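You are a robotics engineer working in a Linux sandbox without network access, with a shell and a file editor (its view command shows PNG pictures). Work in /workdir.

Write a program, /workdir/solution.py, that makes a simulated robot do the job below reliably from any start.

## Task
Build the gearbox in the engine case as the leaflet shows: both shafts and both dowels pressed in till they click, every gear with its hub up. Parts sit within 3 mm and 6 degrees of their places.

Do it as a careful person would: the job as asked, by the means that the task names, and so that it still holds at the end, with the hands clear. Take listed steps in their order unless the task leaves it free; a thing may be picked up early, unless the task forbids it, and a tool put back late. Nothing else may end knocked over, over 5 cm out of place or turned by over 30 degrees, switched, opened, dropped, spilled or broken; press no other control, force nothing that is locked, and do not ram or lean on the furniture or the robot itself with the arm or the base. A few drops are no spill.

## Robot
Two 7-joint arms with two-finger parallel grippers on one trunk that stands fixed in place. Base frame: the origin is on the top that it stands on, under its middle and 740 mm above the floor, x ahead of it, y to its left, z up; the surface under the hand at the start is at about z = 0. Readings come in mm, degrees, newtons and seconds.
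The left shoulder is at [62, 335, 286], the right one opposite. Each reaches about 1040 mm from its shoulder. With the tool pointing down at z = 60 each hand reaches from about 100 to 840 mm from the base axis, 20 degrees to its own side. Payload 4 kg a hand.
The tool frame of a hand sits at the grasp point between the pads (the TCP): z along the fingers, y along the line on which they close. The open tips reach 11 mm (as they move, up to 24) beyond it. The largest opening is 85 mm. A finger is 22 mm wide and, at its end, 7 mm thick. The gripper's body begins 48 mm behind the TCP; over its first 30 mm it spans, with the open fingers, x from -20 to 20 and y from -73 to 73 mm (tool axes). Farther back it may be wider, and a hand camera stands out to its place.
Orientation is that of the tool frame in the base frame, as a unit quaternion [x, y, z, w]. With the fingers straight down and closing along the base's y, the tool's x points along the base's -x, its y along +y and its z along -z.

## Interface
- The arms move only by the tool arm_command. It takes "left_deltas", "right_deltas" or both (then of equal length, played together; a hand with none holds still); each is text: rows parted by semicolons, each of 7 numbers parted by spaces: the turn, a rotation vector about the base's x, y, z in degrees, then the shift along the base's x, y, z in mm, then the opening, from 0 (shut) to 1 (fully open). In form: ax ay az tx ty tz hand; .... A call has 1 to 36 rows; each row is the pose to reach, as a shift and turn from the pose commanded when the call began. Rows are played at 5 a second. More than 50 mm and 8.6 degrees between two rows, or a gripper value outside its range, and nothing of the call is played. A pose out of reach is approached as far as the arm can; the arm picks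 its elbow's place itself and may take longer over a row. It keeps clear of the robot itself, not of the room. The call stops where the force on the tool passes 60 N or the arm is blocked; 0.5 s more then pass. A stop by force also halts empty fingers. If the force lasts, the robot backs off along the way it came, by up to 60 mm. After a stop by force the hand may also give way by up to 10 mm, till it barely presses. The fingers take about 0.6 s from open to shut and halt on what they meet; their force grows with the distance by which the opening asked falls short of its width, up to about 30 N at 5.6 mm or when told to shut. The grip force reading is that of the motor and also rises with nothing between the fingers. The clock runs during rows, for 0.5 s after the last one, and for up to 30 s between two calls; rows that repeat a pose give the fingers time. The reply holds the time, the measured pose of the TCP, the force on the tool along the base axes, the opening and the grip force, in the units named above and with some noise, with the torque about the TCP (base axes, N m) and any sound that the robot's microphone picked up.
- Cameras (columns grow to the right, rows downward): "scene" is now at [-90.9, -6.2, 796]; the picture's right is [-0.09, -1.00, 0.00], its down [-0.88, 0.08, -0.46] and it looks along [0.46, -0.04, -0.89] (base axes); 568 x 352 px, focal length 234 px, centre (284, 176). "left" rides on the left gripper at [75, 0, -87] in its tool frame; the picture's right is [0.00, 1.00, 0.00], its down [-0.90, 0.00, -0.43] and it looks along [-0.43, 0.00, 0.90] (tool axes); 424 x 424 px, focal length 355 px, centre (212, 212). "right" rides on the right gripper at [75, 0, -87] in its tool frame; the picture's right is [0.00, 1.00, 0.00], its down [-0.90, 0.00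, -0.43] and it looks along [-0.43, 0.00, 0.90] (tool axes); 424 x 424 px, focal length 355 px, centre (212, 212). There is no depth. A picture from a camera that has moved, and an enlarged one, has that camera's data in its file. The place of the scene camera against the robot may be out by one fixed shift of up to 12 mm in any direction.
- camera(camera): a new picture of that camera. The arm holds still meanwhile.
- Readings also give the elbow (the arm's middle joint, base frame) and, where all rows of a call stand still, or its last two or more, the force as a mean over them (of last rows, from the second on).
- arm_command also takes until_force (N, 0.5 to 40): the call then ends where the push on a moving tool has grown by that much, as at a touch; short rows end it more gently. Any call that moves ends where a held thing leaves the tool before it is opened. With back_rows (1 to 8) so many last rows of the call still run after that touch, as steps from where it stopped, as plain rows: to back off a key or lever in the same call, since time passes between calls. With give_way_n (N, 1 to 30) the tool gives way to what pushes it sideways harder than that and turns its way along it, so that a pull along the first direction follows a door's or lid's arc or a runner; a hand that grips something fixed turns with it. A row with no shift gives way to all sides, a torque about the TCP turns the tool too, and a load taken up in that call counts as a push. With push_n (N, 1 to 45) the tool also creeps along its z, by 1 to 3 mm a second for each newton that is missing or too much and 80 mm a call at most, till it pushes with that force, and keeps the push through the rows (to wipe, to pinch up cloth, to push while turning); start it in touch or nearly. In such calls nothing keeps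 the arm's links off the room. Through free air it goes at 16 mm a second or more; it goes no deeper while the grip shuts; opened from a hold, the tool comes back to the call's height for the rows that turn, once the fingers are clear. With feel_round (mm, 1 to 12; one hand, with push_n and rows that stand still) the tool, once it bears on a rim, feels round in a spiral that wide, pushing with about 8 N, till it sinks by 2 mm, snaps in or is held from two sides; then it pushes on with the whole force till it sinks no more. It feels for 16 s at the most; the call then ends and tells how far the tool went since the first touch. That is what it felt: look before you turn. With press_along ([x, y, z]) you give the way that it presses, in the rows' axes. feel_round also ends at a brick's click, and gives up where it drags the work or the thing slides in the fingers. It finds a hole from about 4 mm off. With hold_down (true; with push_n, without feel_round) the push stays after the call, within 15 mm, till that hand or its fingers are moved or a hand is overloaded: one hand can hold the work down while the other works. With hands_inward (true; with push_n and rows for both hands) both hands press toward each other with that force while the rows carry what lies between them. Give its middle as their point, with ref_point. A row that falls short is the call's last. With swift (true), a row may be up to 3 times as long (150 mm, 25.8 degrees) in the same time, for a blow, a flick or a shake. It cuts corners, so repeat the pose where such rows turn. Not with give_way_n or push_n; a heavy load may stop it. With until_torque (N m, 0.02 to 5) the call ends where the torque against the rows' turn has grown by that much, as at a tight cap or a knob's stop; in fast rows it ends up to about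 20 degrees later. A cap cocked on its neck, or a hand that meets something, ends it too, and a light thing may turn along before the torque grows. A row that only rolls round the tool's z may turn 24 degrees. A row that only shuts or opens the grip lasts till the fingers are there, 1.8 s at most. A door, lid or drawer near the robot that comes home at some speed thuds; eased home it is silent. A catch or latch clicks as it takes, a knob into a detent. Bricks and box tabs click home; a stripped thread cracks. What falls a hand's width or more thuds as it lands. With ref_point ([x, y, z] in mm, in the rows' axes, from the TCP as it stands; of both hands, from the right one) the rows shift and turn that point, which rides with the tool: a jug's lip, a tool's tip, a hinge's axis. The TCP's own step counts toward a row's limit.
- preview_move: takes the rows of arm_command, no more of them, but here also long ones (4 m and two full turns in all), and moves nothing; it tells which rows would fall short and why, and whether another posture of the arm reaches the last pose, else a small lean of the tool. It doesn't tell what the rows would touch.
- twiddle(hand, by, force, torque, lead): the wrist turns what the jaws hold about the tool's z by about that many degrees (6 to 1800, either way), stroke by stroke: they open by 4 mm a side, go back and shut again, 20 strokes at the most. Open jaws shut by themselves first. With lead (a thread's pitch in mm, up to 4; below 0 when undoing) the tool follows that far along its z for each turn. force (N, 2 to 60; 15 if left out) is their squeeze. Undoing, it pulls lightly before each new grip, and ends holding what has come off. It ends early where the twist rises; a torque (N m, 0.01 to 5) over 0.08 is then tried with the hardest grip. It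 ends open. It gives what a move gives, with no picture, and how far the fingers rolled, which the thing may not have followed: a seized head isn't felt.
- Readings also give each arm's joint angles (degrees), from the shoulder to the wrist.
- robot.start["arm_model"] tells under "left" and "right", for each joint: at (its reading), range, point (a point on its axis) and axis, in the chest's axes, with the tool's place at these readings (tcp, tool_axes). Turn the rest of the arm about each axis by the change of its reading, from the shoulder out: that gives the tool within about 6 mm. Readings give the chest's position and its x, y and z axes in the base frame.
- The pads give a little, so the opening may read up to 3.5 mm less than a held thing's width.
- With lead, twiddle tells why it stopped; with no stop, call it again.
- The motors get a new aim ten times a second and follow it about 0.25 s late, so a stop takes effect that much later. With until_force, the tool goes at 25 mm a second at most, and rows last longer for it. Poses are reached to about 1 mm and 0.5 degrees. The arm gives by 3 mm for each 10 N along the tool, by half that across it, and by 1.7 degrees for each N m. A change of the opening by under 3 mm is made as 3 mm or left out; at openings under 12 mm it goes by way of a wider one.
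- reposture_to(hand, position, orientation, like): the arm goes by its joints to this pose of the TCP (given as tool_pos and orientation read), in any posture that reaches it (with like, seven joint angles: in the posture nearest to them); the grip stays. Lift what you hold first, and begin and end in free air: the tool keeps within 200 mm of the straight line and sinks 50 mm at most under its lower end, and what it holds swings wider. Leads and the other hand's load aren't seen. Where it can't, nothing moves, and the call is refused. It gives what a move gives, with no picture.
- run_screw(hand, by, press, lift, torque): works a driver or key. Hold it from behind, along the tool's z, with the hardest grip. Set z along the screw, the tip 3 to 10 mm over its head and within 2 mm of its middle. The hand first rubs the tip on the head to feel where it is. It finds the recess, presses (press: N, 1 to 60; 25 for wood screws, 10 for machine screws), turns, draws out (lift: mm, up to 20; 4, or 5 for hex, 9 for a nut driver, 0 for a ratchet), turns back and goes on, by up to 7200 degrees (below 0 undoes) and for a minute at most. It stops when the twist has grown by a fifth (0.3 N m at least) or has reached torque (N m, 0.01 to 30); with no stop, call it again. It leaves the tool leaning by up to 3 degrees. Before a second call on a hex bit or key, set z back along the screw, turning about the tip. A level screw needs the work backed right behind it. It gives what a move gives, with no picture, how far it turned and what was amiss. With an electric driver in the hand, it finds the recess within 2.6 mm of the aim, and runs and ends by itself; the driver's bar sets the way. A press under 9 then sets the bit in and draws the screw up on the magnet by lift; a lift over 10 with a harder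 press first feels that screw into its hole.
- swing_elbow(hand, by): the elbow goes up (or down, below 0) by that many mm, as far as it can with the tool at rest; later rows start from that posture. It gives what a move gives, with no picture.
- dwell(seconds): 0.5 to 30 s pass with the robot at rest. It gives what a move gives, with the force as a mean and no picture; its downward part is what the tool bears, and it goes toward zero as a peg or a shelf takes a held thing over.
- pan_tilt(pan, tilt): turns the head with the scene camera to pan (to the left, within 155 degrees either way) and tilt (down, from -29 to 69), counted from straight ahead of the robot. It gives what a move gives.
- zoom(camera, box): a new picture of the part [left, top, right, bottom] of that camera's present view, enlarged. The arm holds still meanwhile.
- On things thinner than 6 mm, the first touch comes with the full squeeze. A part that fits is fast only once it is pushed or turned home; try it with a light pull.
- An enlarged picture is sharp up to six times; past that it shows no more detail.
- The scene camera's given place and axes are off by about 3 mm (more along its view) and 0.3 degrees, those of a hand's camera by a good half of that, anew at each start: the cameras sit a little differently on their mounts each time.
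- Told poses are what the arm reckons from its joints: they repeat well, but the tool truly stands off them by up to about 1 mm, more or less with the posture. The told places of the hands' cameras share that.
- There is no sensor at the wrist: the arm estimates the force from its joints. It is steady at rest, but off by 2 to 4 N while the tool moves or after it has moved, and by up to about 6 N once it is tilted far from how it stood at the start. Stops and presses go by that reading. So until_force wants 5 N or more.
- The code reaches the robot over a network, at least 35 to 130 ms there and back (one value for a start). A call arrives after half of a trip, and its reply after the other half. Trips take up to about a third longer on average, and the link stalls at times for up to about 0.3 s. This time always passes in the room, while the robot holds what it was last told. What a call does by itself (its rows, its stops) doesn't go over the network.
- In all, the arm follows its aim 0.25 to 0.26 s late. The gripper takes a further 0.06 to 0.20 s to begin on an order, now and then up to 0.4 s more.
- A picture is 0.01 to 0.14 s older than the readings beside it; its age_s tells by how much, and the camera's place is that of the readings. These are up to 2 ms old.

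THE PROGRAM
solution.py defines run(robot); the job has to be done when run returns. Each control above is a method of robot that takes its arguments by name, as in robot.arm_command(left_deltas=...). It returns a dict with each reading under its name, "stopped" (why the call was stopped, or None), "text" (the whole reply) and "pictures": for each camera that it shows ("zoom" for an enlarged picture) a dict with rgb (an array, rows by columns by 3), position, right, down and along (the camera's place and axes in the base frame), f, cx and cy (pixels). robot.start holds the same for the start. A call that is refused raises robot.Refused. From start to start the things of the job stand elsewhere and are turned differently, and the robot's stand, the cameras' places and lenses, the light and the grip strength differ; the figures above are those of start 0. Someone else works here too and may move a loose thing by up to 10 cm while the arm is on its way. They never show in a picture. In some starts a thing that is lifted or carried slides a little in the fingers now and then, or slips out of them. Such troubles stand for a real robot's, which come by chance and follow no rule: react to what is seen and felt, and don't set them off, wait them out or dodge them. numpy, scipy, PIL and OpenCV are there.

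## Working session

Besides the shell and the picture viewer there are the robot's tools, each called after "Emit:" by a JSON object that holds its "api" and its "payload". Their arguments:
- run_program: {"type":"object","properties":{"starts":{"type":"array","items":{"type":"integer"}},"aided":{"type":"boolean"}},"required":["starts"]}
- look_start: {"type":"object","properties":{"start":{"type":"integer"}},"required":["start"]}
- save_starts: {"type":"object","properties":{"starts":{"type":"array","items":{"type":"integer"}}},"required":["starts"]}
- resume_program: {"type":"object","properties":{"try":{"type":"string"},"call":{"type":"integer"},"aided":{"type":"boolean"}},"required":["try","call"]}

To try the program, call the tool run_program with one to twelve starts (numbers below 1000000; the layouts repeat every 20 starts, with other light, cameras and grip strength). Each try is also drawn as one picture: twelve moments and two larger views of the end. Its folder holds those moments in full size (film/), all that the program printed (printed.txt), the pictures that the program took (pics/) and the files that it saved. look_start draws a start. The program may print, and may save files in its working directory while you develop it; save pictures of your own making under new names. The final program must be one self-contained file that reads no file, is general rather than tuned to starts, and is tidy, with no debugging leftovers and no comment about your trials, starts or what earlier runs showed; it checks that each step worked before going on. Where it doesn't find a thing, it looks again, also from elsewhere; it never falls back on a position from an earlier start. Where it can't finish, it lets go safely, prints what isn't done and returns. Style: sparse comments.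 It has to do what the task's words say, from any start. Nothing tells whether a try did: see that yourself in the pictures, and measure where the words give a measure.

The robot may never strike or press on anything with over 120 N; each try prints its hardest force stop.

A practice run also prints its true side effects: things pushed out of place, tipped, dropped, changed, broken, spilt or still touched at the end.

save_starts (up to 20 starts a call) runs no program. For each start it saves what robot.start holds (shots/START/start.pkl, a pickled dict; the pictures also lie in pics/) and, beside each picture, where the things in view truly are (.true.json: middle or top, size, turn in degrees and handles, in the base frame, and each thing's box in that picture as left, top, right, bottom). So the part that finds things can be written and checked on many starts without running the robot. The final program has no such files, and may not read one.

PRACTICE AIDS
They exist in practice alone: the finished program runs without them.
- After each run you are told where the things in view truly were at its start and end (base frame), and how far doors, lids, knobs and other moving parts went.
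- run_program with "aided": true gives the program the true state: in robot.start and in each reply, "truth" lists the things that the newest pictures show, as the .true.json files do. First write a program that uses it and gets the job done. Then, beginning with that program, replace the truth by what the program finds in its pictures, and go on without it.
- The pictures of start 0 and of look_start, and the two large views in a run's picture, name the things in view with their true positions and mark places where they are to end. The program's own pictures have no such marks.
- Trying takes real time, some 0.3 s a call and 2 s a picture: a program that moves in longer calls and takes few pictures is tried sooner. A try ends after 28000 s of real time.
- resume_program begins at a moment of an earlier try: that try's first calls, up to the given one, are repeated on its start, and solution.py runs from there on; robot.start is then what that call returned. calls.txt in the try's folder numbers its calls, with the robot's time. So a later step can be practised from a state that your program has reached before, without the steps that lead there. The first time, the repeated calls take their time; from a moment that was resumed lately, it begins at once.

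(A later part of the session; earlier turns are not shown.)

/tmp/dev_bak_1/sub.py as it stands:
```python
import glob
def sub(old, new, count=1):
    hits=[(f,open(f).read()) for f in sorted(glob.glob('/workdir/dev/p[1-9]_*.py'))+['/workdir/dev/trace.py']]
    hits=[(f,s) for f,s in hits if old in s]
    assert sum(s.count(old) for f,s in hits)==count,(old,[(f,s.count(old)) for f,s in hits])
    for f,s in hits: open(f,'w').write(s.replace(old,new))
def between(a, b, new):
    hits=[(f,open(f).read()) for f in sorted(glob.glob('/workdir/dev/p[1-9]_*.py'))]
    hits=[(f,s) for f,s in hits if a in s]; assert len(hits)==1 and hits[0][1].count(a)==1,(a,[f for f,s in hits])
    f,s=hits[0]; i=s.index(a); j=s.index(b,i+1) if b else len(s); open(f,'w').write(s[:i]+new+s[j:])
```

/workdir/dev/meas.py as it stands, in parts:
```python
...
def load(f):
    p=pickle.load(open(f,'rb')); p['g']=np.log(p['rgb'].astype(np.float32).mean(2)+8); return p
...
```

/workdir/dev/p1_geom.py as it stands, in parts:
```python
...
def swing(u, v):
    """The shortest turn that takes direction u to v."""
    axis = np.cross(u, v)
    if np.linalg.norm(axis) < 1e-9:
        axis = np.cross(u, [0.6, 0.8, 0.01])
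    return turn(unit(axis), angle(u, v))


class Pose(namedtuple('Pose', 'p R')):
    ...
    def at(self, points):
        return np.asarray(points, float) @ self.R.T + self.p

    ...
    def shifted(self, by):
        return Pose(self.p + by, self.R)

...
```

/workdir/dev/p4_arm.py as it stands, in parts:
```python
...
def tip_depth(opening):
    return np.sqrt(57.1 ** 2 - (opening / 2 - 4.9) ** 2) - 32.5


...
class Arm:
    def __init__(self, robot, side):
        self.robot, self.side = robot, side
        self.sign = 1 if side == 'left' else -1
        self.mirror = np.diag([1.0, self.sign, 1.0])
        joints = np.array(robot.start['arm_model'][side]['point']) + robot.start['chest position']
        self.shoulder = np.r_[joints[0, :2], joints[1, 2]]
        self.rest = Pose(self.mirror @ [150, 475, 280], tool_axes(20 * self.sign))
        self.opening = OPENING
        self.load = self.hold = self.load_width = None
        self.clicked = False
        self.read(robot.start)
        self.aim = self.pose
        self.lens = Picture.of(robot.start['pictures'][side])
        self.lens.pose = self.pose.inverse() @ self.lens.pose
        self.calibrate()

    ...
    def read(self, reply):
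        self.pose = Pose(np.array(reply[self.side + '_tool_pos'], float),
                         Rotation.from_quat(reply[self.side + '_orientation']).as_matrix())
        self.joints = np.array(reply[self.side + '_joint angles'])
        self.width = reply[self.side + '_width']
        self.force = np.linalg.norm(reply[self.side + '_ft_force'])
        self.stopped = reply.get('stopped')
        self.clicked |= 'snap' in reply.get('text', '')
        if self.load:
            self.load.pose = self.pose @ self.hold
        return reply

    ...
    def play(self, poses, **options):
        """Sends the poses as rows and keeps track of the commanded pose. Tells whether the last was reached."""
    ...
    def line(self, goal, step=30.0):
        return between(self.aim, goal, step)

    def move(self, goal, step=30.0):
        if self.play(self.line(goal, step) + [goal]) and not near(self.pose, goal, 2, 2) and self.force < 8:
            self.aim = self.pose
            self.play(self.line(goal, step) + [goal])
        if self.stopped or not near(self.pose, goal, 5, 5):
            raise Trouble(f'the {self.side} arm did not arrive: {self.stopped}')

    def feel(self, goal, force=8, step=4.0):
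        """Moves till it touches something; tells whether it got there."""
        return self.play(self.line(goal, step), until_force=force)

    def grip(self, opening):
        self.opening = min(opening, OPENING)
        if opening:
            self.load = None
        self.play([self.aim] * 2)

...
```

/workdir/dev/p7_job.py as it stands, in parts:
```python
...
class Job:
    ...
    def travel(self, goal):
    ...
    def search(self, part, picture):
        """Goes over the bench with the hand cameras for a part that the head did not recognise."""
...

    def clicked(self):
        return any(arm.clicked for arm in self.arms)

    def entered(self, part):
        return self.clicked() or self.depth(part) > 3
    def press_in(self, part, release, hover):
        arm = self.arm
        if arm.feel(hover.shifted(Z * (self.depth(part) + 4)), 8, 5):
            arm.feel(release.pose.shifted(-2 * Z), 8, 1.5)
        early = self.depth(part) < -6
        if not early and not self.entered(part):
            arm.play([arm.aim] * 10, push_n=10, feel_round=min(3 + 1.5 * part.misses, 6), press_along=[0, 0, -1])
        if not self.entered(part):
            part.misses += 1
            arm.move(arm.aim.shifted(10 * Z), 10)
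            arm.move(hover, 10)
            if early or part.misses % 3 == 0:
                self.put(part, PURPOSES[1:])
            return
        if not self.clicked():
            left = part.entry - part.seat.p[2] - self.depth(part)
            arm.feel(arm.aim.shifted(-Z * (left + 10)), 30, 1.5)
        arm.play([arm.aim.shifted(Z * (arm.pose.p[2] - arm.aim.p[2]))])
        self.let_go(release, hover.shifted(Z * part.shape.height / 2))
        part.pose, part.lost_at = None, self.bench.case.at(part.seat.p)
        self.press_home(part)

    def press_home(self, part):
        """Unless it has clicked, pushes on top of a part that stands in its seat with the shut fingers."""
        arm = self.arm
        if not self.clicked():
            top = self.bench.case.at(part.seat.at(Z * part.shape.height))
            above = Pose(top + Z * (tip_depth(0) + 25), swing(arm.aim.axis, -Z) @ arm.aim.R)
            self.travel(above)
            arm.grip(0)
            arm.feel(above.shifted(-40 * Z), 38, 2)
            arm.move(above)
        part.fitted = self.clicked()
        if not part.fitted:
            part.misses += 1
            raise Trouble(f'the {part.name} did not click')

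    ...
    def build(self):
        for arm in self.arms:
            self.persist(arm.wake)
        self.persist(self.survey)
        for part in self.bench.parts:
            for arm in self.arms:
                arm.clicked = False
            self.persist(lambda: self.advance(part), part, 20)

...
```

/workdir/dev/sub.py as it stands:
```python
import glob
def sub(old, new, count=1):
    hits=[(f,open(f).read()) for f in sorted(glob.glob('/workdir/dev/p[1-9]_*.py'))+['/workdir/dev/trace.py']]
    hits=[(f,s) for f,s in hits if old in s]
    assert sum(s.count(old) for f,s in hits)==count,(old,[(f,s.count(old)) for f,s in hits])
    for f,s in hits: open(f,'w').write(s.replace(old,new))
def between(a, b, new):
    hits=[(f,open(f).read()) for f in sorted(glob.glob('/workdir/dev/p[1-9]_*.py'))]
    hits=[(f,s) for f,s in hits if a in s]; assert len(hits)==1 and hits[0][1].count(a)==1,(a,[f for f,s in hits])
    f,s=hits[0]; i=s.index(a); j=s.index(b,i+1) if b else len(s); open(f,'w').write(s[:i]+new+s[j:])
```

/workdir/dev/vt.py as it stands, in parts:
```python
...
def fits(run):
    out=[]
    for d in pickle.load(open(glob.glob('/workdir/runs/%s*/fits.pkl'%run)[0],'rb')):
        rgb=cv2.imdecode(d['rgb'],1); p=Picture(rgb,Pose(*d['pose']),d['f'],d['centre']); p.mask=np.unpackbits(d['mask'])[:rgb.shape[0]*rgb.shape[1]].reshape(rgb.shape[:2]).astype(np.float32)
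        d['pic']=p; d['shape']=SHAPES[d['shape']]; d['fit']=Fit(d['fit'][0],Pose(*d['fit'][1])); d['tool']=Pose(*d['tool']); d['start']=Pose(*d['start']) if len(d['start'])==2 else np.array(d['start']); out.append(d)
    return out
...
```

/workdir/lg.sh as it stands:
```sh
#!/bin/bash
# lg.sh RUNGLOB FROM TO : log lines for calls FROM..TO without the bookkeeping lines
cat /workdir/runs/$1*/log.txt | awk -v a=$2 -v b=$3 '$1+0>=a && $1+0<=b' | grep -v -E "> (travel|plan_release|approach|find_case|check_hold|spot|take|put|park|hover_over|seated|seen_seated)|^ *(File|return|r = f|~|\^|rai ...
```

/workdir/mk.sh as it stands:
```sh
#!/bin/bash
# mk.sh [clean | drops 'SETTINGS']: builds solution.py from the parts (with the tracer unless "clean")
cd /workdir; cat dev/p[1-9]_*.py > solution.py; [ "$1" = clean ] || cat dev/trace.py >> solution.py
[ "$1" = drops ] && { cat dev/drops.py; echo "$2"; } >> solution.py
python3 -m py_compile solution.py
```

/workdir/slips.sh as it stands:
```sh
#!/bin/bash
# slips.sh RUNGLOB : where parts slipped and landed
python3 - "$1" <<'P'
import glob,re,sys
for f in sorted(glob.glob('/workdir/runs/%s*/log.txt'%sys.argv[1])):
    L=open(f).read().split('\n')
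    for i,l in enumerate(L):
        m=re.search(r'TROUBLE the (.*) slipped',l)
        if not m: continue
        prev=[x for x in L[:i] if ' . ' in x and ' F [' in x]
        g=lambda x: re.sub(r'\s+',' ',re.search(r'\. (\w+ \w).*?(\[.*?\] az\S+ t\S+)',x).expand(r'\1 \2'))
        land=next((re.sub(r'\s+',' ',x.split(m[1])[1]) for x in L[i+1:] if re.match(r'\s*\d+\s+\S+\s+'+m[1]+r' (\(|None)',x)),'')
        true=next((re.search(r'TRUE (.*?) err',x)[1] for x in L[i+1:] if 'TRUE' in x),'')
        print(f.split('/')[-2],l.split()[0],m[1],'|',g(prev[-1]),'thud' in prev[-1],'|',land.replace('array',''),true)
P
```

```bash
cd /workdir && ./lg.sh 035_start121 305 330 190 | grep -v "rep " | tail -32; ./slips.sh 035_start123
```

```text
305 547.2 . arm l [387.2 179.8 88.3] az0 t0.3 F [0.4 2.6 2.7] w 24.0 
305 547.2 = grasp 4.9 left [387.7 179.6 45.5] w 10 open 24
306 548.4 . arm l [387.1 179.4 65.6] az0 t0.3 F [1.1 1.1 1.4] w 24.0 
307 548.4 ~ polish 0.81 [387.5 179.9 18. ] moved [-0.2 0.3 0. ] tilt 0.0
308 550.2 . arm l {'uf': 8} [387.7 180.1 45.2] az0 t0.2 F [-2.1 -0.1 0.1] w 24.0 
309 551.5 . arm l [387.7 180.1 45.2] az0 t0.3 F [-2. -0.2 0.1] w 9.6 
310 553.1 . arm l [387.4 180.1 85.3] az0 t0.3 F [0.9 0.2 0.5] w 9.6 
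310 553.1 = fit 1.5 [ 368.1 -137. 67.7] open 22
311 554.5 . arm l [387.5 179.5 140. ] az0 t0.3 F [-0.9 1.5 0.7] w 9.6 
313 558.2 . arm l [ 368.3 -137. 111.1] az-60 t0.3 F [0.8 1.8 0.9] w 9.6 
314 558.2 ~ refine 0.77 [324.8 -61.6 26.1] moved [-0.6 0.7 -0.3] tilt 0.1
315 558.2 ~ polish 0.72 [-0.3 0. 26.5] moved [-0. 0. -0.7] tilt 179.8
315 558.2 = True TRUE [369.0, -139.0, 89.0] t180 err [-0.8 2.2 -4.8] t0
315 558.2 = fit 1.5 [ 367.8 -136.1 67. ] open 22
315 558.2 > press_in second dowel
316 560.7 . arm l {'uf': 8} [ 367.1 -135.6 78.9] az-60 t0.3 F [0.5 0.7 1.9] w 9.6 
317 563.2 . arm l {'uf': 8} [ 367.8 -136.5 72.4] az-60 t0.4 F [0.1 1.7 2.1] w 9.6 ['row 9 : FORCE']
318 566.0 . arm l {'uf': 30} [ 368.6 -137.9 65.9] az-60 t0.9 F [-1.4 3.7 15.1] w 9.6 
319 567.0 . arm l [ 367.5 -135.5 65.6] az-60 t0.3 F [-0.3 1.3 1.3] w 9.6 
320 568.4 . arm l [ 367.5 -135.7 65.7] az-60 t0.4 F [-0.1 1.4 1.3] w 22.1 
321 569.9 . arm l [ 368.2 -136.1 121.7] az-60 t0.4 F [0.8 2. 0.5] w 22.1 
321 569.9 > press_home second dowel
322 571.0 . arm l [ 367.2 -136.2 100.1] az-60 t0.2 F [1.3 2.4 3. ] w 22.1 
323 572.2 . arm l [ 367.1 -136.2 100.9] az-60 t0.2 F [1.3 1.8 2. ] w 0.0 
324 577.0 . arm l {'uf': 38} [ 367.9 -136.1 75.3] az-60 t0.4 F [-2.1 9.6 27.1] w 0.0 ['heard: snap']
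325 578.3 . arm l [ 367.2 -136. 100.1] az-60 t0.1 F [ 0.2 -0.2 1.6] w 0.0 
325 578.3 > leave 
326 579.3 . arm l [ 367.7 -136.2 120.9] az-60 t0.2 F [0.7 2.4 0.7] w 0.0 
329 587.0 . arm l [150. 474.9 280.1] az20 t0.1 F [2.6 1.4 2.1] w 0.0 
035_start123 73 largest silver gear | rep r [248.5 -15.2 174.7] az146 t0.5 False |  (([247.1, -29.7, 35.7]), 17) [245.0, -29.0, 40.0] t15
035_start123 291 first dowel | rep l [ 175.3 -154.4 93.8] az205 t8.3 False |  (([ 163.1, -125.2, 6.3]), 97) [163.0, -124.0, 5.0] t90
035_start123 421 second dowel | rep r [363.7 5.7 124.1] az143 t0.3 False |  (([383.9, 21.2, 17. ]), 90) [383.0, 21.0, 17.0] t90
035_start123 457 second dowel | rep r [346.6 186.8 143.7] az-14 t33.1 True |  (([349. , 189.7, 17.1]), 90) [349.0, 189.0, 17.0] t90
```

View /workdir/runs/035_start121/film.png

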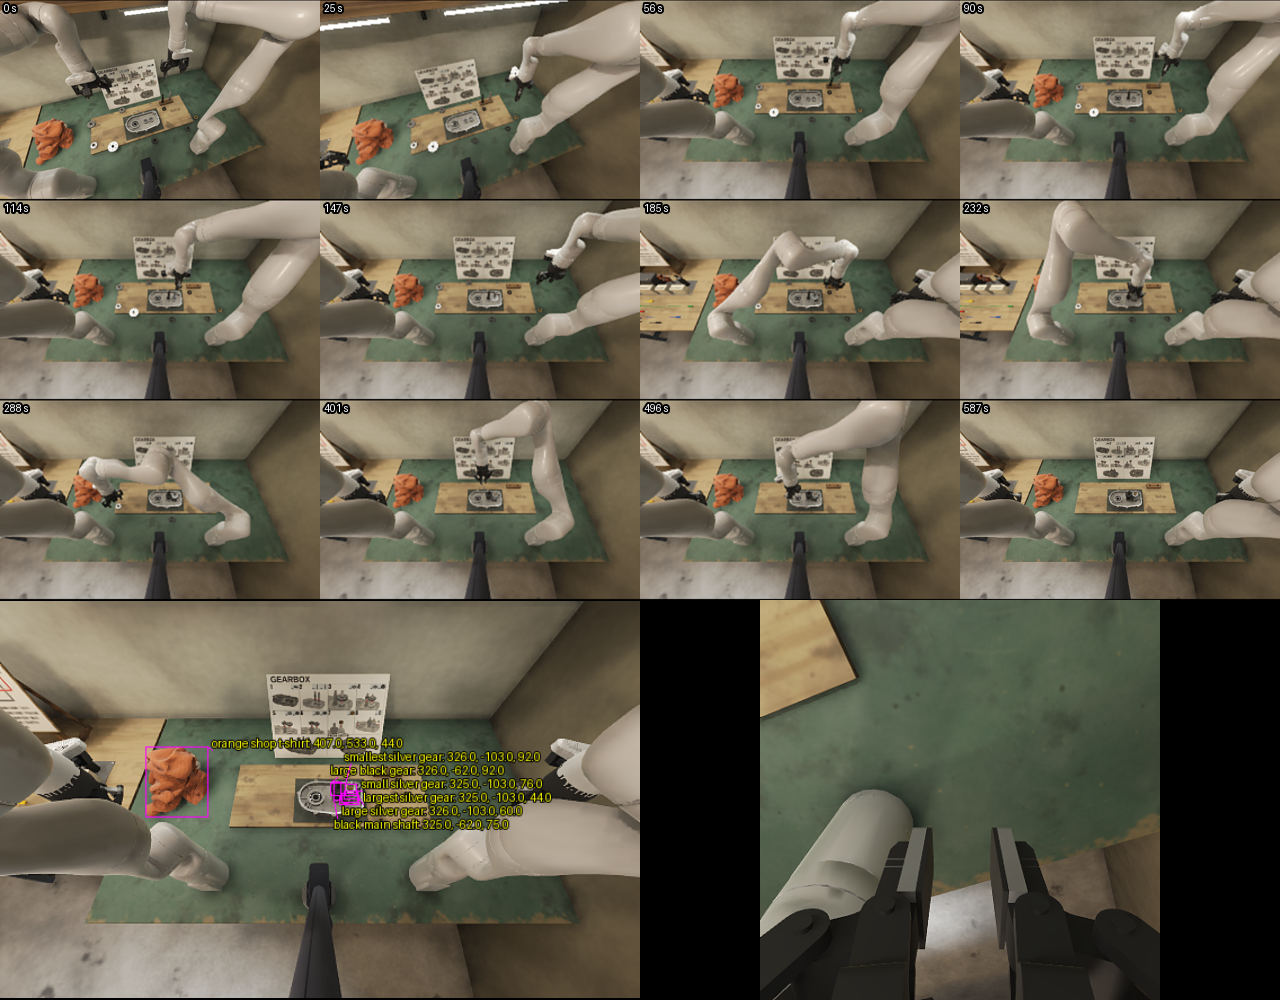

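```bash
cd /workdir && grep -n "press_in first dowel" -B6 -A12 runs/035_start121/log.txt | sed -E 's/ +/ /g' | cut -c1-220; ls runs/035_start121 | grep -v "^o[0-9]"; python3 - <<'E'
import pickle,glob
for f in sorted(glob.glob('/workdir/runs/035_start121/fits.pkl')):
    D=pickle.load(open(f,'rb'))
    for d in D[-14:]:
        print(d['n'],[(t['centre'],t.get('tilt')) for t in d['truth'] if t['name']=='hollow dowel' and t['centre'][2]>30 and t['centre'][2]<50])
E
```

```text
565-269 483.1 ~ refine 0.88 [325.3 -62.3 26.4] moved [-0. -1.1 0.8] tilt 0.1
566-269 483.1 > check_hold 
567-270 483.1 ~ polish 0.71 [-0. 0. 27.7] moved [0. 0. 0.1] tilt 180.0
568-270 483.1 = True TRUE [291.0, 47.0, 83.0] t0 err [-0.3 0.1 -0. ] t0
569-270 483.1 > plan_release 
570-270 483.1 = fit 0.0 [290.8 45.8 68.1] open 22
571:270 483.1 > press_in first dowel
572-271 485.4 . arm r {'until_force': 8} [290.8 46. 81.7] az60 t0.2 F [1.7 2. 0.3] w 9.9 
573-272 488.2 . arm r {'until_force': 8} [290.6 46.4 69.1] az60 t0.2 F [-0.6 -0.9 6.9] w 9.6 
574-273 490.4 . arm r {'until_force': 30} [291. 47.7 63.6] az60 t0.2 F [-0.7 0.4 16.8] w 9.6 ['heard: snap']
575-274 491.3 . arm r [291. 47.7 63.6] az60 t0.2 F [ 1.9 5. -1.3] w 9.6 
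576-275 492.5 . arm r [291. 46.2 63.5] az60 t0.2 F [ 0.7 1.1 -0.5] w 22.1 ['heard: pop']
577-276 493.9 . arm r [290.5 45.9 123. ] az60 t0.2 F [-0.4 0.4 -0.4] w 22.1 
578-276 493.9 > press_home first dowel
579-276 493.9 > advance second dowel
580-276 493.9 > take second dowel
581-276 493.9 > approach second dowel
582-276 493.9 > park 
583-276 493.9 > travel 
calls.txt
film
film.png
fits.pkl
log.txt
mosaic019.pkl
pics
printed.txt
solution.py
260 []
260 []
263 []
269 []
270 []
285 [([290.0, 46.0, 42.0], 0)]
285 [([290.0, 46.0, 42.0], 0)]
288 [([290.0, 46.0, 42.0], 0)]
296 [([290.0, 46.0, 42.0], 0)]
304 [([290.0, 46.0, 42.0], 0)]
304 [([290.0, 46.0, 42.0], 0)]
307 [([290.0, 46.0, 42.0], 0)]
314 [([290.0, 46.0, 42.0], 0)]
315 [([290.0, 46.0, 42.0], 0)]
```

```bash
cd /workdir && cat runs/0*/log.txt | grep -oE "heard: [^']*" | sort | uniq -c | sort -rn; grep -B3 -A1 "pop" runs/0*/log.txt | sed -E 's/ +/ /g; s#runs/##; s#/log.txt##' | cut -c1-190 | head -80
```

```text
    361 heard: snap
     62 heard: thud
      1 heard: pop
035_start121-272 488.2 . arm r {'until_force': 8} [290.6 46.4 69.1] az60 t0.2 F [-0.6 -0.9 6.9] w 9.6 
035_start121-273 490.4 . arm r {'until_force': 30} [291. 47.7 63.6] az60 t0.2 F [-0.7 0.4 16.8] w 9.6 ['heard: snap']
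035_start121-274 491.3 . arm r [291. 47.7 63.6] az60 t0.2 F [ 1.9 5. -1.3] w 9.6 
035_start121:275 492.5 . arm r [291. 46.2 63.5] az60 t0.2 F [ 0.7 1.1 -0.5] w 22.1 ['heard: pop']
035_start121-276 493.9 . arm r [290.5 45.9 123. ] az60 t0.2 F [-0.4 0.4 -0.4] w 22.1 
```

```bash
cd /workdir && python3 - <<'E'
import glob,collections
print(collections.Counter(open(f).read().count('heard: snap') for f in glob.glob('runs/0[23]*/log.txt')))
exec(open('dev/sub.py').read())
sub("        self.clicked = False\n        self.read(robot.start)","        self.clicks = 0\n        self.read(robot.start)")
sub("""        self.clicked |= 'snap' in reply.get('text', '')
""","""        heard = reply.get('text', '').partition('heard:')[2].partition('\\n')[0]
        self.clicks += heard.count('snap') - heard.count('pop')
""")
sub('''    def clicked(self):
        return any(arm.clicked for arm in self.arms)
''','''    def clicked(self):
        """Whether there has been one more click than the fitted parts account for; a pop undoes a click."""
        return sum(arm.clicks for arm in self.arms) > sum(part.fitted and part.pressed_in for part in self.bench.parts)
''')
sub("        arm.play([arm.aim.shifted(Z * (arm.pose.p[2] - arm.aim.p[2]))])\n","        arm.play([Pose(arm.pose.p - .5 * Z, arm.aim.R)])\n")
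between('''    def press_home(self, part):''','''        part.fitted = self.clicked()
''','''    def push_on(self, part):
        arm, top = self.arm, self.bench.case.at(part.seat.at(Z * part.shape.height))
        above = Pose(top + Z * (tip_depth(0) + 25), swing(arm.aim.axis, -Z) @ arm.aim.R)
        self.travel(above)
        arm.grip(0)
        arm.feel(above.shifted(-40 * Z), 38, 2)
        arm.move(above)

    def press_home(self, part):
        """While a click is missing, pushes with the shut fingers on this part and then on the earlier ones."""
        for suspect in [part, *(other for other in self.bench.parts if other.fitted and other.pressed_in)]:
            if not self.clicked():
                self.push_on(suspect)
''')
sub('''            for arm in self.arms:
                arm.clicked = False
''','')
E
grep -n "heard" -B3 -A3 runs/035_start121/calls.txt | head -20; grep -n "clicked" dev/*.py
```

```text
Counter({4: 57, 2: 37, 0: 13, 3: 8, 1: 7})
dev/p7_job.py:386:    def clicked(self):
dev/p7_job.py:391:        return self.clicked() or self.depth(part) > 3
dev/p7_job.py:407:        if not self.clicked():
dev/p7_job.py:426:            if not self.clicked():
dev/p7_job.py:428:        part.fitted = self.clicked()
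dev/trace.py:84:    if callable(_f) and _n not in ('__init__', 'space', 'over', 'depth', 'use', 'build', 'mosaic', 'let_go', 'persist', 'clicked', 'clues', 'glance', 'entered'): _wrap(_n)
```

```bash
cd /workdir && python3 - <<'E'
exec(open('dev/sub.py').read())
sub("""reply.get('text', '').partition('heard:')[2].partition('\\n')[0]""","""' '.join(line for line in reply.get('text', '').splitlines() if line.startswith('heard'))""")
E
cat dev/drops.py; cat > /tmp/pop.txt <<'E'
SEED=0; IN_CASE=0; FLIP=0; DROP_CHANCE=dict(Gear=0, Tube=0, Dowel=0, Shaft=0)
_let_go = Job.let_go
def _lg(self, release, hover):
    if self.arm.load and self.arm.load.pressed_in and self.clicked():
        for _ in range(4):
            if self.clicked(): self.arm.play([self.arm.aim.shifted(1.5 * Z)] * 2)
    _let_go(self, release, hover)
Job.let_go = _lg
E
./mk.sh drops "$(cat /tmp/pop.txt)"
```

```text
# ======================= deliberate drops (development only) =======================
MAX_TROUBLES = 25
_put, _dropped = Job.put, set()
def _dropping(self, part, *a):
    global _RNG
    if '_RNG' not in globals(): _RNG = np.random.default_rng(int(abs(self.arms[0].lens.pose.p.sum()) * 1e4) + SEED)
    chance = DROP_CHANCE[type(part.shape).__name__ if part.shape is not DOWEL else 'Dowel']
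    first = part.name not in _dropped
    if first and not (part.shape is DOWEL and _RNG.random() < .3): _dropped.add(part.name)
    if first and _RNG.random() < chance:
        arm, b = self.arm, self.bench; space = self.space()
        for _ in range(60):
            p = b.case.at([_RNG.uniform(-125, 85), _RNG.uniform(-60, 55), 0]) if _RNG.random() < IN_CASE else b.board.at([_RNG.uniform(-330, 330), _RNG.uniform(-140, 140), 0])
            pitch = _RNG.choice([0, 0, 15, -15]) if _RNG.random() > FLIP else _RNG.choice([60, -60])
            R = tool_axes(_RNG.uniform(0, 360), pitch)
            pose = self.over(Pose(p - R @ part.shape.middle(arm.hold), R), _RNG.uniform(70, 150))
            if space.posture(pose) is not None and space.roomy(pose, 12): break
        else: return _put(self, part, *a)
        self.travel(pose); arm.grip(arm.width + 15); arm.play([arm.aim] * 3)
        part.pose, part.lost_at = None, np.r_[pose.p[:2], 16]
        _log('DROPPED', part.name, b.case.local(pose.p), 'TROUBLE the %s slipped out' % part.name); _S['troubles'].append('%d:drop %s' % (_S['n'], part.name[:14]))
        raise Slipped('dropped')
    return _put(self, part, *a)
Job.put = _dropping
```

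Emit:
{"api": "run_program", "payload": {"starts": [121,127], "aided": true}}

```text
start 121: the program ran to its end; ended at 619 s after 347 calls; force stops 0; side effects: none; picture: runs/036_start121/film.png
truly, at the start (base frame, mm): largest silver gear middle [223.0, 175.0, 20.0], turned -73.0 degrees; small black gear middle [384.0, -223.0, 20.0], turned -66.0 degrees; large silver gear middle [427.0, 305.0, 20.0], turned 36.0 degrees; middle black gear middle [185.0, -326.0, 8.0], turned -21.0 degrees; small silver gear middle [475.0, 84.0, 20.0], turned -78.0 degrees; large black gear middle [180.0, -84.0, 8.0], turned 13.0 degrees; smallest silver gear middle [269.0, 288.0, 20.0], turned -101.0 degrees; black main shaft middle [440.0, -230.0, 71.0], turned -90.0 degrees; silver countershaft middle [440.0, -290.0, 71.0], turned -90.0 degrees; hollow dowel middle [461.0, -137.0, 17.0], turned 101.0 degrees; hollow dowel middle [424.0, -31.0, 18.0], turned -73.0 degrees; left engine case middle [321.0, -40.0, 27.0], turned -90.0 degrees; gearbox parts board middle [350.0, -40.0, 15.0], turned -90.0 degrees; gearbox leaflet middle [618.0, -31.0, 133.0], turned -90.0 degrees
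truly, at the end (base frame, mm): largest silver gear middle [326.0, -104.0, 44.0], turned -72.0 degrees; large silver gear middle [326.0, -104.0, 60.0], turned -70.0 degrees; small silver gear middle [326.0, -104.0, 76.0], turned -93.0 degrees; large black gear middle [326.0, -63.0, 92.0], turned -62.0 degrees; smallest silver gear middle [326.0, -104.0, 92.0], turned -71.0 degrees; black main shaft middle [326.0, -63.0, 75.0], turned -45.0 degrees; hollow dowel middle [368.0, -137.0, 41.0], turned 141.0 degrees; hollow dowel middle [291.0, 46.0, 41.0], turned 143.0 degrees; orange shop t-shirt middle [407.0, 533.0, 44.0], its own corners (two of the hem, then the upper outer ends) [[399.0, 627.0, 3.0], [426.0, 523.0, 2.0], [279.0, 614.0, 12.0], [467.0, 602.0, 1.0]], the middle of its top edge [376.0, 423.0, 5.0], 12% lying open
fitted 12, 346 calls, sim 619 s, real 324 s []

start 127: the program ran to its end; ended at 556 s after 328 calls; force stops 0; side effects: none; picture: runs/036_start127/film.png
truly, at the start (base frame, mm): largest silver gear middle [133.0, 68.0, 8.0], turned 101.0 degrees; small black gear middle [414.0, -190.0, 20.0], turned -126.0 degrees; large silver gear middle [341.0, 222.0, 20.0], turned 113.0 degrees; middle black gear middle [175.0, -357.0, 20.0], turned 16.0 degrees; small silver gear middle [378.0, 114.0, 20.0], turned -121.0 degrees; large black gear middle [153.0, -131.0, 15.0], turned 56.0 degrees; smallest silver gear middle [202.0, 193.0, 20.0], turned 81.0 degrees; bronze bush middle [378.0, -438.0, 18.0], turned 7.0 degrees; black main shaft middle [390.0, -280.0, 71.0], turned -90.0 degrees; silver countershaft middle [390.0, -340.0, 71.0], turned -90.0 degrees; hollow dowel middle [255.0, -270.0, 17.0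], turned 105.0 degrees; hollow dowel middle [427.0, -55.0, 17.0], turned 134.0 degrees; gearbox leaflet middle [561.0, -59.0, 133.0], turned -88.0 degrees; left engine case middle [271.0, -90.0, 27.0], turned -90.0 degrees; gearbox parts board middle [300.0, -90.0, 15.0], turned -90.0 degrees
truly, at the end (base frame, mm): largest silver gear middle [276.0, -155.0, 44.0], turned 40.0 degrees; small black gear middle [276.0, -113.0, 60.0], turned -84.0 degrees; large silver gear middle [276.0, -154.0, 60.0], turned 157.0 degrees; small silver gear middle [276.0, -154.0, 76.0], turned -136.0 degrees; large black gear middle [276.0, -113.0, 92.0], turned 160.0 degrees; smallest silver gear middle [276.0, -154.0, 92.0], turned 80.0 degrees; black main shaft middle [276.0, -113.0, 75.0], turned -31.0 degrees; hollow dowel middle [319.0, -188.0, 41.0], turned 49.0 degrees; orange shop t-shirt middle [357.0, 483.0, 44.0], its own corners (two of the hem, then the upper outer ends) [[349.0, 577.0, 3.0], [376.0, 473.0, 2.0], [229.0, 564.0, 12.0], [417.0, 552.0, 1.0]], the middle of its top edge [326.0, 373.0, 5.0], 12% lying open
fitted 12, 328 calls, sim 556 s, real 291 s []
```

```bash
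cd /workdir && grep -hE "heard|push_on" runs/036_start1*/log.txt | sed -E 's/ +/ /g' | cut -c1-150; ./lg.sh 036_start127 36 45 150
```

```text
 39 74.1 . arm r {'until_force': 30} [325.5 -61.7 86.9] az135 t0.2 F [-3. -0.9 18.6] w 16.8 ['heard: snap']
 63 114.7 . arm r {'until_force': 30} [ 325.8 -103.9 86.5] az90 t0.1 F [-4. 0.7 17.4] w 16.8 ['heard: snap']
289 516.0 > push_on first dowel
292 523.3 . arm r {'until_force': 38} [291. 46. 75.2] az-0 t0.4 F [-1.9 -5.6 31.5] w 0.0 ['heard: snap']
338 601.5 > push_on second dowel
341 609.2 . arm l {'until_force': 38} [ 367.8 -138.2 75.2] az0 t0.4 F [-2.8 8.2 25.3] w 0.0 ['heard: snap']
 39 85.7 . arm r {'until_force': 30} [ 275.2 -111.5 85.3] az135 t0.3 F [-2.2 -2.9 16.9] w 16.8 ['heard: snap']
 67 128.9 . arm r {'until_force': 30} [ 275.8 -154. 105.6] az90 t0.2 F [-1.6 0.7 18.9] w 16.8 ['heard: snap']
269 456.9 . arm r {'until_force': 30} [242.6 -4.7 63.7] az0 t0.1 F [ 0.6 -4.1 15.8] w 9.6 ['heard: snap']
317 538.1 . arm l {'until_force': 30} [ 319.2 -188.4 64.8] az-60 t0.3 F [-0.8 2.1 15.6] w 9.6 ['heard: snap']
 36 77.1 ~ polish 0.77 [-0.3 -0. 13.1] moved [ 0. -0. -0.3] tilt 179.9
 36 77.1 ~ polish 0.77 [-0.3 -0. 13.1] moved [ 0. -0. -0.] tilt 179.9
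 36 77.1 = True TRUE [275.0, -112.0, 132.0] t0 err [ 0.2 -0.1 0.1] t0
 36 77.1 = fit 0.0 [ 275.3 -111.6 88.6] open 29
 36 77.1 > press_in black main shaft
 37 80.0 . arm r {'uf': 8} [ 275.6 -111.5 105.7] az135 t0.4 F [ 0.4 0.6 -2.1] w 16.8 
 38 83.5 . arm r {'uf': 8} [ 275.4 -111.7 89.9] az135 t0.4 F [ 0.3 0.6 -1.2] w 16.8 ['row 13 : FORCE']
 39 85.7 . arm r {'uf': 30} [ 275.2 -111.5 85.3] az135 t0.3 F [-2.2 -2.9 16.9] w 16.8 ['heard: snap']
 40 86.5 . arm r [ 275.1 -111.5 84.8] az135 t0.3 F [-0.1 -0.7 1.6] w 16.8 
 41 87.6 . arm r [ 275.1 -111.6 84.8] az135 t0.4 F [ 0.5 0.2 -5. ] w 16.8 
 42 88.6 . arm r [ 274.9 -111.7 84.8] az135 t0.4 F [-0.2 -0.1 -8.5] w 16.8 
 43 89.6 . arm r [ 275.6 -111.3 86.5] az135 t0.3 F [ 0.1 -1.2 -8. ] w 16.8 
 44 90.7 . arm r [ 275. -111.8 87.9] az135 t0.2 F [-0.1 0.1 -8. ] w 16.8 
 45 92.3 . arm r [ 275.2 -111.9 87.9] az135 t0.4 F [0.8 0.7 0.6] w 29.2 
```

```bash
cd /workdir && python3 - <<'E'
exec(open('dev/sub.py').read())
sub("(left + 10)), 30, 1.5)","(left + 8.5)), 30, 1.5)")
E
sed -n 270,280p runs/035_start121/calls.txt | cut -c1-150; cat > solution.py <<'E'
def run(robot):
    def go(rows, **k):
        r = robot.arm_command(right_deltas=';'.join('0 0 0 %f %f %f %f' % row for row in rows), **k)
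        print(r['right_tool_pos'], r['right_ft_force'], [l for l in r['text'].splitlines() if l.startswith('heard')], [(t['centre']) for t in r.get('truth', []) if 'dowel' in t['name']])
    print(robot.start['right_tool_pos'], [l for l in robot.start['text'].splitlines() if l.startswith('heard')])
    go([(0, 0, 20, .26), (0, 0, 37, .26)])
    go([(0, 0, 0, 0)] * 2)
    go([(0, 0, -2 * k, 0) for k in range(1, 21)], until_force=38)
    go([(0, 0, 30, 0), (0, 0, 60, 0)])
E
```

```text
270 483.4 s zoom
271 485.4 s arm_command
272 488.2 s arm_command
273 490.4 s arm_command
274 491.3 s arm_command
275 492.5 s arm_command
276 493.9 s arm_command
277 495.7 s arm_command
278 499.2 s reposture_to
279 502.5 s reposture_to
280 503.5 s arm_command
```

Emit:
{"api": "resume_program", "payload": {"try": "035_start121", "call": 275, "aided": true}}

```text
start 121: the program ran to its end; ended at 501 s after 4 calls; force stops 0; side effects: none; picture: runs/037_start121/film.png
truly, at the start (base frame, mm): largest silver gear middle [223.0, 175.0, 20.0], turned -73.0 degrees; small black gear middle [384.0, -223.0, 20.0], turned -66.0 degrees; large silver gear middle [427.0, 305.0, 20.0], turned 36.0 degrees; middle black gear middle [185.0, -326.0, 8.0], turned -21.0 degrees; small silver gear middle [475.0, 84.0, 20.0], turned -78.0 degrees; large black gear middle [180.0, -84.0, 8.0], turned 13.0 degrees; smallest silver gear middle [269.0, 288.0, 20.0], turned -101.0 degrees; black main shaft middle [440.0, -230.0, 71.0], turned -90.0 degrees; silver countershaft middle [440.0, -290.0, 71.0], turned -90.0 degrees; hollow dowel middle [461.0, -137.0, 17.0], turned 101.0 degrees; hollow dowel middle [424.0, -31.0, 18.0], turned -73.0 degrees; left engine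 case middle [321.0, -40.0, 27.0], turned -90.0 degrees; gearbox parts board middle [350.0, -40.0, 15.0], turned -90.0 degrees; gearbox leaflet middle [618.0, -31.0, 133.0], turned -90.0 degrees
truly, at the end (base frame, mm): largest silver gear middle [325.0, -103.0, 44.0], turned -118.0 degrees; small black gear middle [325.0, -62.0, 60.0], turned -97.0 degrees; large silver gear middle [326.0, -103.0, 60.0], turned -13.0 degrees; middle black gear middle [325.0, -62.0, 76.0], turned 53.0 degrees; small silver gear middle [325.0, -103.0, 76.0], turned -78.0 degrees; large black gear middle [326.0, -62.0, 92.0], turned -62.0 degrees; smallest silver gear middle [326.0, -103.0, 92.0], turned -71.0 degrees; black main shaft middle [325.0, -62.0, 75.0], turned -45.0 degrees; hollow dowel middle [461.0, -137.0, 17.0], turned 101.0 degrees; hollow dowel middle [291.0, 47.0, 41.0], turned -156.0 degrees; left engine case middle [321.0, -40.0, 27.0], turned -90.0 degrees; gearbox parts board middle [350.0, -40.0, 15.0], turned -90.0 degrees; gearbox leaflet middle [618.0, -31.0, 133.0], turned -90.0 degrees; orange shop t-shirt middle [407.0, 533.0, 44.0], its own corners (two of the hem, then the upper outer ends) [[399.0, 627.0, 3.0], [426.0, 523.0, 2.0], [279.0, 614.0, 12.0], [467.0, 602.0, 1.0]], the middle of its top edge [376.0, 423.0, 5.0], 12% lying open
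[290.8, 45.2, 63.3] []
[290.5, 45.8, 100.9] [0.0, 1.3, -3.0] [] [[461.0, -137.0, 17.0], [290.0, 46.0, 42.0]]
[290.5, 46.0, 101.0] [0.1, 1.2, -3.2] [] [[461.0, -137.0, 17.0], [290.0, 46.0, 42.0]]
[290.9, 46.8, 75.3] [-2.2, -4.3, 29.6] ['heard: snap'] [[461.0, -137.0, 17.0], [291.0, 47.0, 41.0]]
[291.1, 45.6, 120.6] [1.7, 1.3, -0.2] [] [[461.0, -137.0, 17.0], [291.0, 47.0, 41.0]]
```

```bash
cd /workdir && ./mk.sh; grep -B2 "thud" runs/03[245]*/log.txt | sed -E 's/ +/ /g; s#runs/##; s#/log.txt##' | grep thud | cut -c1-170; python3 - <<'E'
import glob,re,collections
seat={'largest silver gear':36,'large silver gear':52,'small black gear':52,'small silver gear':68,'middle black gear':68,'smallest silver gear':84,'large black gear':84,'bronze bush':100}
H=collections.defaultdict(list)
for f in sorted(glob.glob('/workdir/runs/03[245]*/log.txt')):
    L=open(f).read().split('\n')
    for i,l in enumerate(L):
        if '> slide_on' in l:
            name=l.split('slide_on')[1].strip()
            zs=[float(re.search(r'\[\s*\S+\s+\S+\s+(\S+?)\s*\] az',m)[1]) for m in L[i+1:i+6] if '. arm' in m]
            t=[float(re.search(r' t(\d+\.\d)',m)[1]) for m in L[i+1:i+6] if '. arm' in m]
            if zs: H[name].append('%d%s'%(min(zs)-seat[name],'/t%d'%t[0] if t[0]>5 else ''))
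for k,v in H.items(): print(k,' '.join(v))
E
```

```text
032_start100:192 315.9 . rep l [ 279.2 -185.6 168.6] az59 t15.4 F [-0.7 1.7 -1. ] w 0.0 ['heard: thud', 'stopped (left hand): the held thing left the tool']
032_start106:183 365.0 . arm r [278.6 304.2 77.1] az-45 t10.3 F [-0.4 -3. 0.1] w 0.0 ['heard: thud', 'stopped in row 3 (right hand): the held thing left the tool']
034_start116:155 284.2 . rep l [ 311.6 -161.8 164.8] az237 t0.4 F [1.7 1.1 0.2] w 0.0 ['heard: thud', 'stopped (left hand): the held thing left the tool']
035_start123:457 820.8 . rep r [346.6 186.8 143.7] az-14 t33.1 F [ 0.3 1.4 -3.1] w 0.0 ['heard: thud', 'stopped (right hand): the held thing left the tool']
035_start124:219 354.0 . arm l [235.5 -93.8 177.5] az228 t7.7 F [-1.9 -0.6 0.1] w 17.3 ['heard: thud', 'stopped in row 3 (left hand): the held thing left the tool']
largest silver gear 50/t9 49 49 49 49 50 50 50 50 50 49 50/t10 22/t40 50 50 50 50 50 22/t39 49/t20 50 49 49/t20 51 50 50 50 50 51/t9 51 50 49
large silver gear 34 33 33/t10 34 33 34 34 33 34 33/t9 23/t40 33 35 34/t10 35 34 35/t10 34 34 32 34 34 34 33 34/t10 34 33 23/t39 33 33 32
small black gear 36 35 32 36 33/t10 33 33 33 33 33 43/t19 34/t9 33 25/t41 34 33 36 36 36 34 38/t10 36 35 33 33 35 32 33/t19 33 33 33
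small silver gear 22 21 21 22 23/t9 21 22 23 22 21 22 22 22 24/t40 25 22 25/t29 24 22 24/t10 23 22 22 22 21 22 24 23 22 21 21
middle black gear 27/t19 25/t10 26/t20 26/t20 26/t49 25/t41 23 26/t30 24 25/t20 23 24 23/t55 24 26/t29 23 22 23 23 26/t30 23 28/t20 26/t20 24 22 26/t20 22/t54 23 25/t41 22 25/t30
smallest silver gear 23 23 26/t19 24 24/t9 23 26/t30 25/t19 23 25/t19 23 24/t10 23 25/t20 24 24/t9 25/t9 23 23 23 25/t9 24 24 23 25/t20 24 23/t10 24 24 25/t20 24/t19
large black gear 22 22 24/t10 21 24/t19 22 22 21 21 23/t9 24/t10 21 24/t19 22 24/t10 21 24/t20 21 24/t10 22 21 25/t19 21 22 24/t10 24/t10 23/t10 23/t9 24/t10 22 22
bronze bush 25/t7 27/t18 27/t22 27/t29 27/t18 25 24 23 24 27/t22 24 25/t7 27 23 28/t7 25 25 26 24 24 25 27/t7 26/t19 24 27/t7 27 27/t18 25 25 24 24
```

```bash
cd /workdir && ./mk.sh clean && awk 'length>120 {print FILENAME": "FNR": "length": "$0}' dev/p[1-9]_*.py; python3 -m pyflakes solution.py 2>&1 | head; python3 - <<'E'
import ast,re,collections
s=open('/workdir/solution.py').read(); t=ast.parse(s)
names=set()
for n in ast.walk(t):
    if isinstance(n,(ast.FunctionDef,ast.ClassDef)): names.add(n.name)
    if isinstance(n,ast.Name) and isinstance(n.ctx,ast.Store): names.add(n.id)
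    if isinstance(n,ast.Attribute) and isinstance(n.ctx,ast.Store): names.add(n.attr)
print([n for n in names if len(re.findall(r'\b%s\b'%n,s))<2])
for f in ast.walk(t):
    if isinstance(f,ast.FunctionDef):
        st={n.id for n in ast.walk(f) if isinstance(n,ast.Name) and isinstance(n.ctx,ast.Store)}|{a.arg for a in f.args.args}
        ld={n.id for n in ast.walk(f) if isinstance(n,ast.Name) and isinstance(n.ctx,ast.Load)}
        u=st-ld-{'self','_','cls'}
        if u: print(f.name,u)
E
```

```text
dev/p2_shapes.py: 29: 122:     return uprights(radius * heading(bearing(eye) + np.array([-away, away])), np.arange(low + spacing / 2, high, spacing))
dev/p2_shapes.py: 169: 121:         return uprights(self.radius * heading(bearing(eye) + np.arange(-50, 51, 20)), np.linspace(3, self.height - 3, 7))
dev/p2_shapes.py: 185: 122:         return [cylinder(6, 0, self.height), cylinder(self.radius, 16, self.step), cylinder(self.widest, 14, self.collar)]
dev/p2_shapes.py: 255: 126: LEAFLET_SHEET = np.array([(x, z * LEAFLET_SLOPE - 2, z) for x in range(-216, 217, 24) for z in range(0, LEAFLET_TOP + 1, 15)])
dev/p3_vision.py: 227: 127:     return max((refine(pictures[0], shape, guess, [4] * 6, (1.5, 1, .6, .3), pictures[1:]) for guess in guesses), key=score_of)
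dev/p3_vision.py: 268: 123:         best = max(best, polish(picture, shape, mirrored, slack), key=lambda fit: merit(fit) * (7 + abs(fit.pose.axis[2])))
dev/p5_bench.py: 149: 123:             pose = self.rested(shape, pose, picture.pose.p, max(shape.height / 8, 5) if level[2] else 5 + shape.radius / 3)
dev/p6_plan.py: 17: 121:         solids += [case.at(np.c_[CASE_WALL, np.full(len(CASE_WALL), CASE_FLOOR)]), *map(case.at, CASE_POSTS + CASE_RIBS)]
dev/p6_plan.py: 126: 121:     return max(q[3] - 134, 0) * .4 + max(45 - q[3], 0) * .15 + max(abs(q[5]) - 95, 0) * .2 + max(abs(q[6]) - 140, 0) * .1
dev/p6_plan.py: 161: 124:     ways = [(level, 0, width, max(.9 - width / 2, -6), abs(level - shape.height / 2) / 8, 4 - 12 * isinstance(shape, Shaft))
dev/p6_plan.py: 188: 122:             yield from axial_grips(shape, foot, axis, range(0, 11 if shape is DOWEL else 61, 10), isinstance(shape, Gear))
dev/p6_plan.py: 217: 128:     return any(all(space.posture(tool.shifted(Z * rise)) is not None for rise in (0, 80)) and space.gap(tool, width + 7, 4) > -3
dev/p6_plan.py: 240: 122:                     cost += (opening < width + 12) + 15 * (purpose == 'lay' and not handy(space, part.shape, pose @ hold))
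dev/p7_job.py: 117: 124:             yield [seat + Z * (part.shape.height / 2 + rise) for rise in np.arange(0, part.entry - part.seat.p[2] + 15, 12)]
dev/p7_job.py: 183: 122:         aside = next(filter(space.straight, (pivoted(arm.aim, middle, turn(about, a)) for a in (18, -18, 11, -11))), None)
dev/p7_job.py: 220: 123:             guesses = [Pose(pivot.p + slide * down, turn(Y, tilt)) @ pivot.inverse() @ arm.hold for slide, tilt in changes]
dev/p7_job.py: 259: 132:             grasps = (best_grasp([Space(self.bench, arm, [part]) for arm in arms], part, self.arm, kept, tried) for arms in choices)
dev/p7_job.py: 316: 121:             options = releases(space, part, arm.hold, arm.width, purpose, space.flat_spots() if purpose != 'fit' else ())
python3.13: No module named pyflakes
['__matmul__']
trust {'eye'}
contour {'eye'}
```

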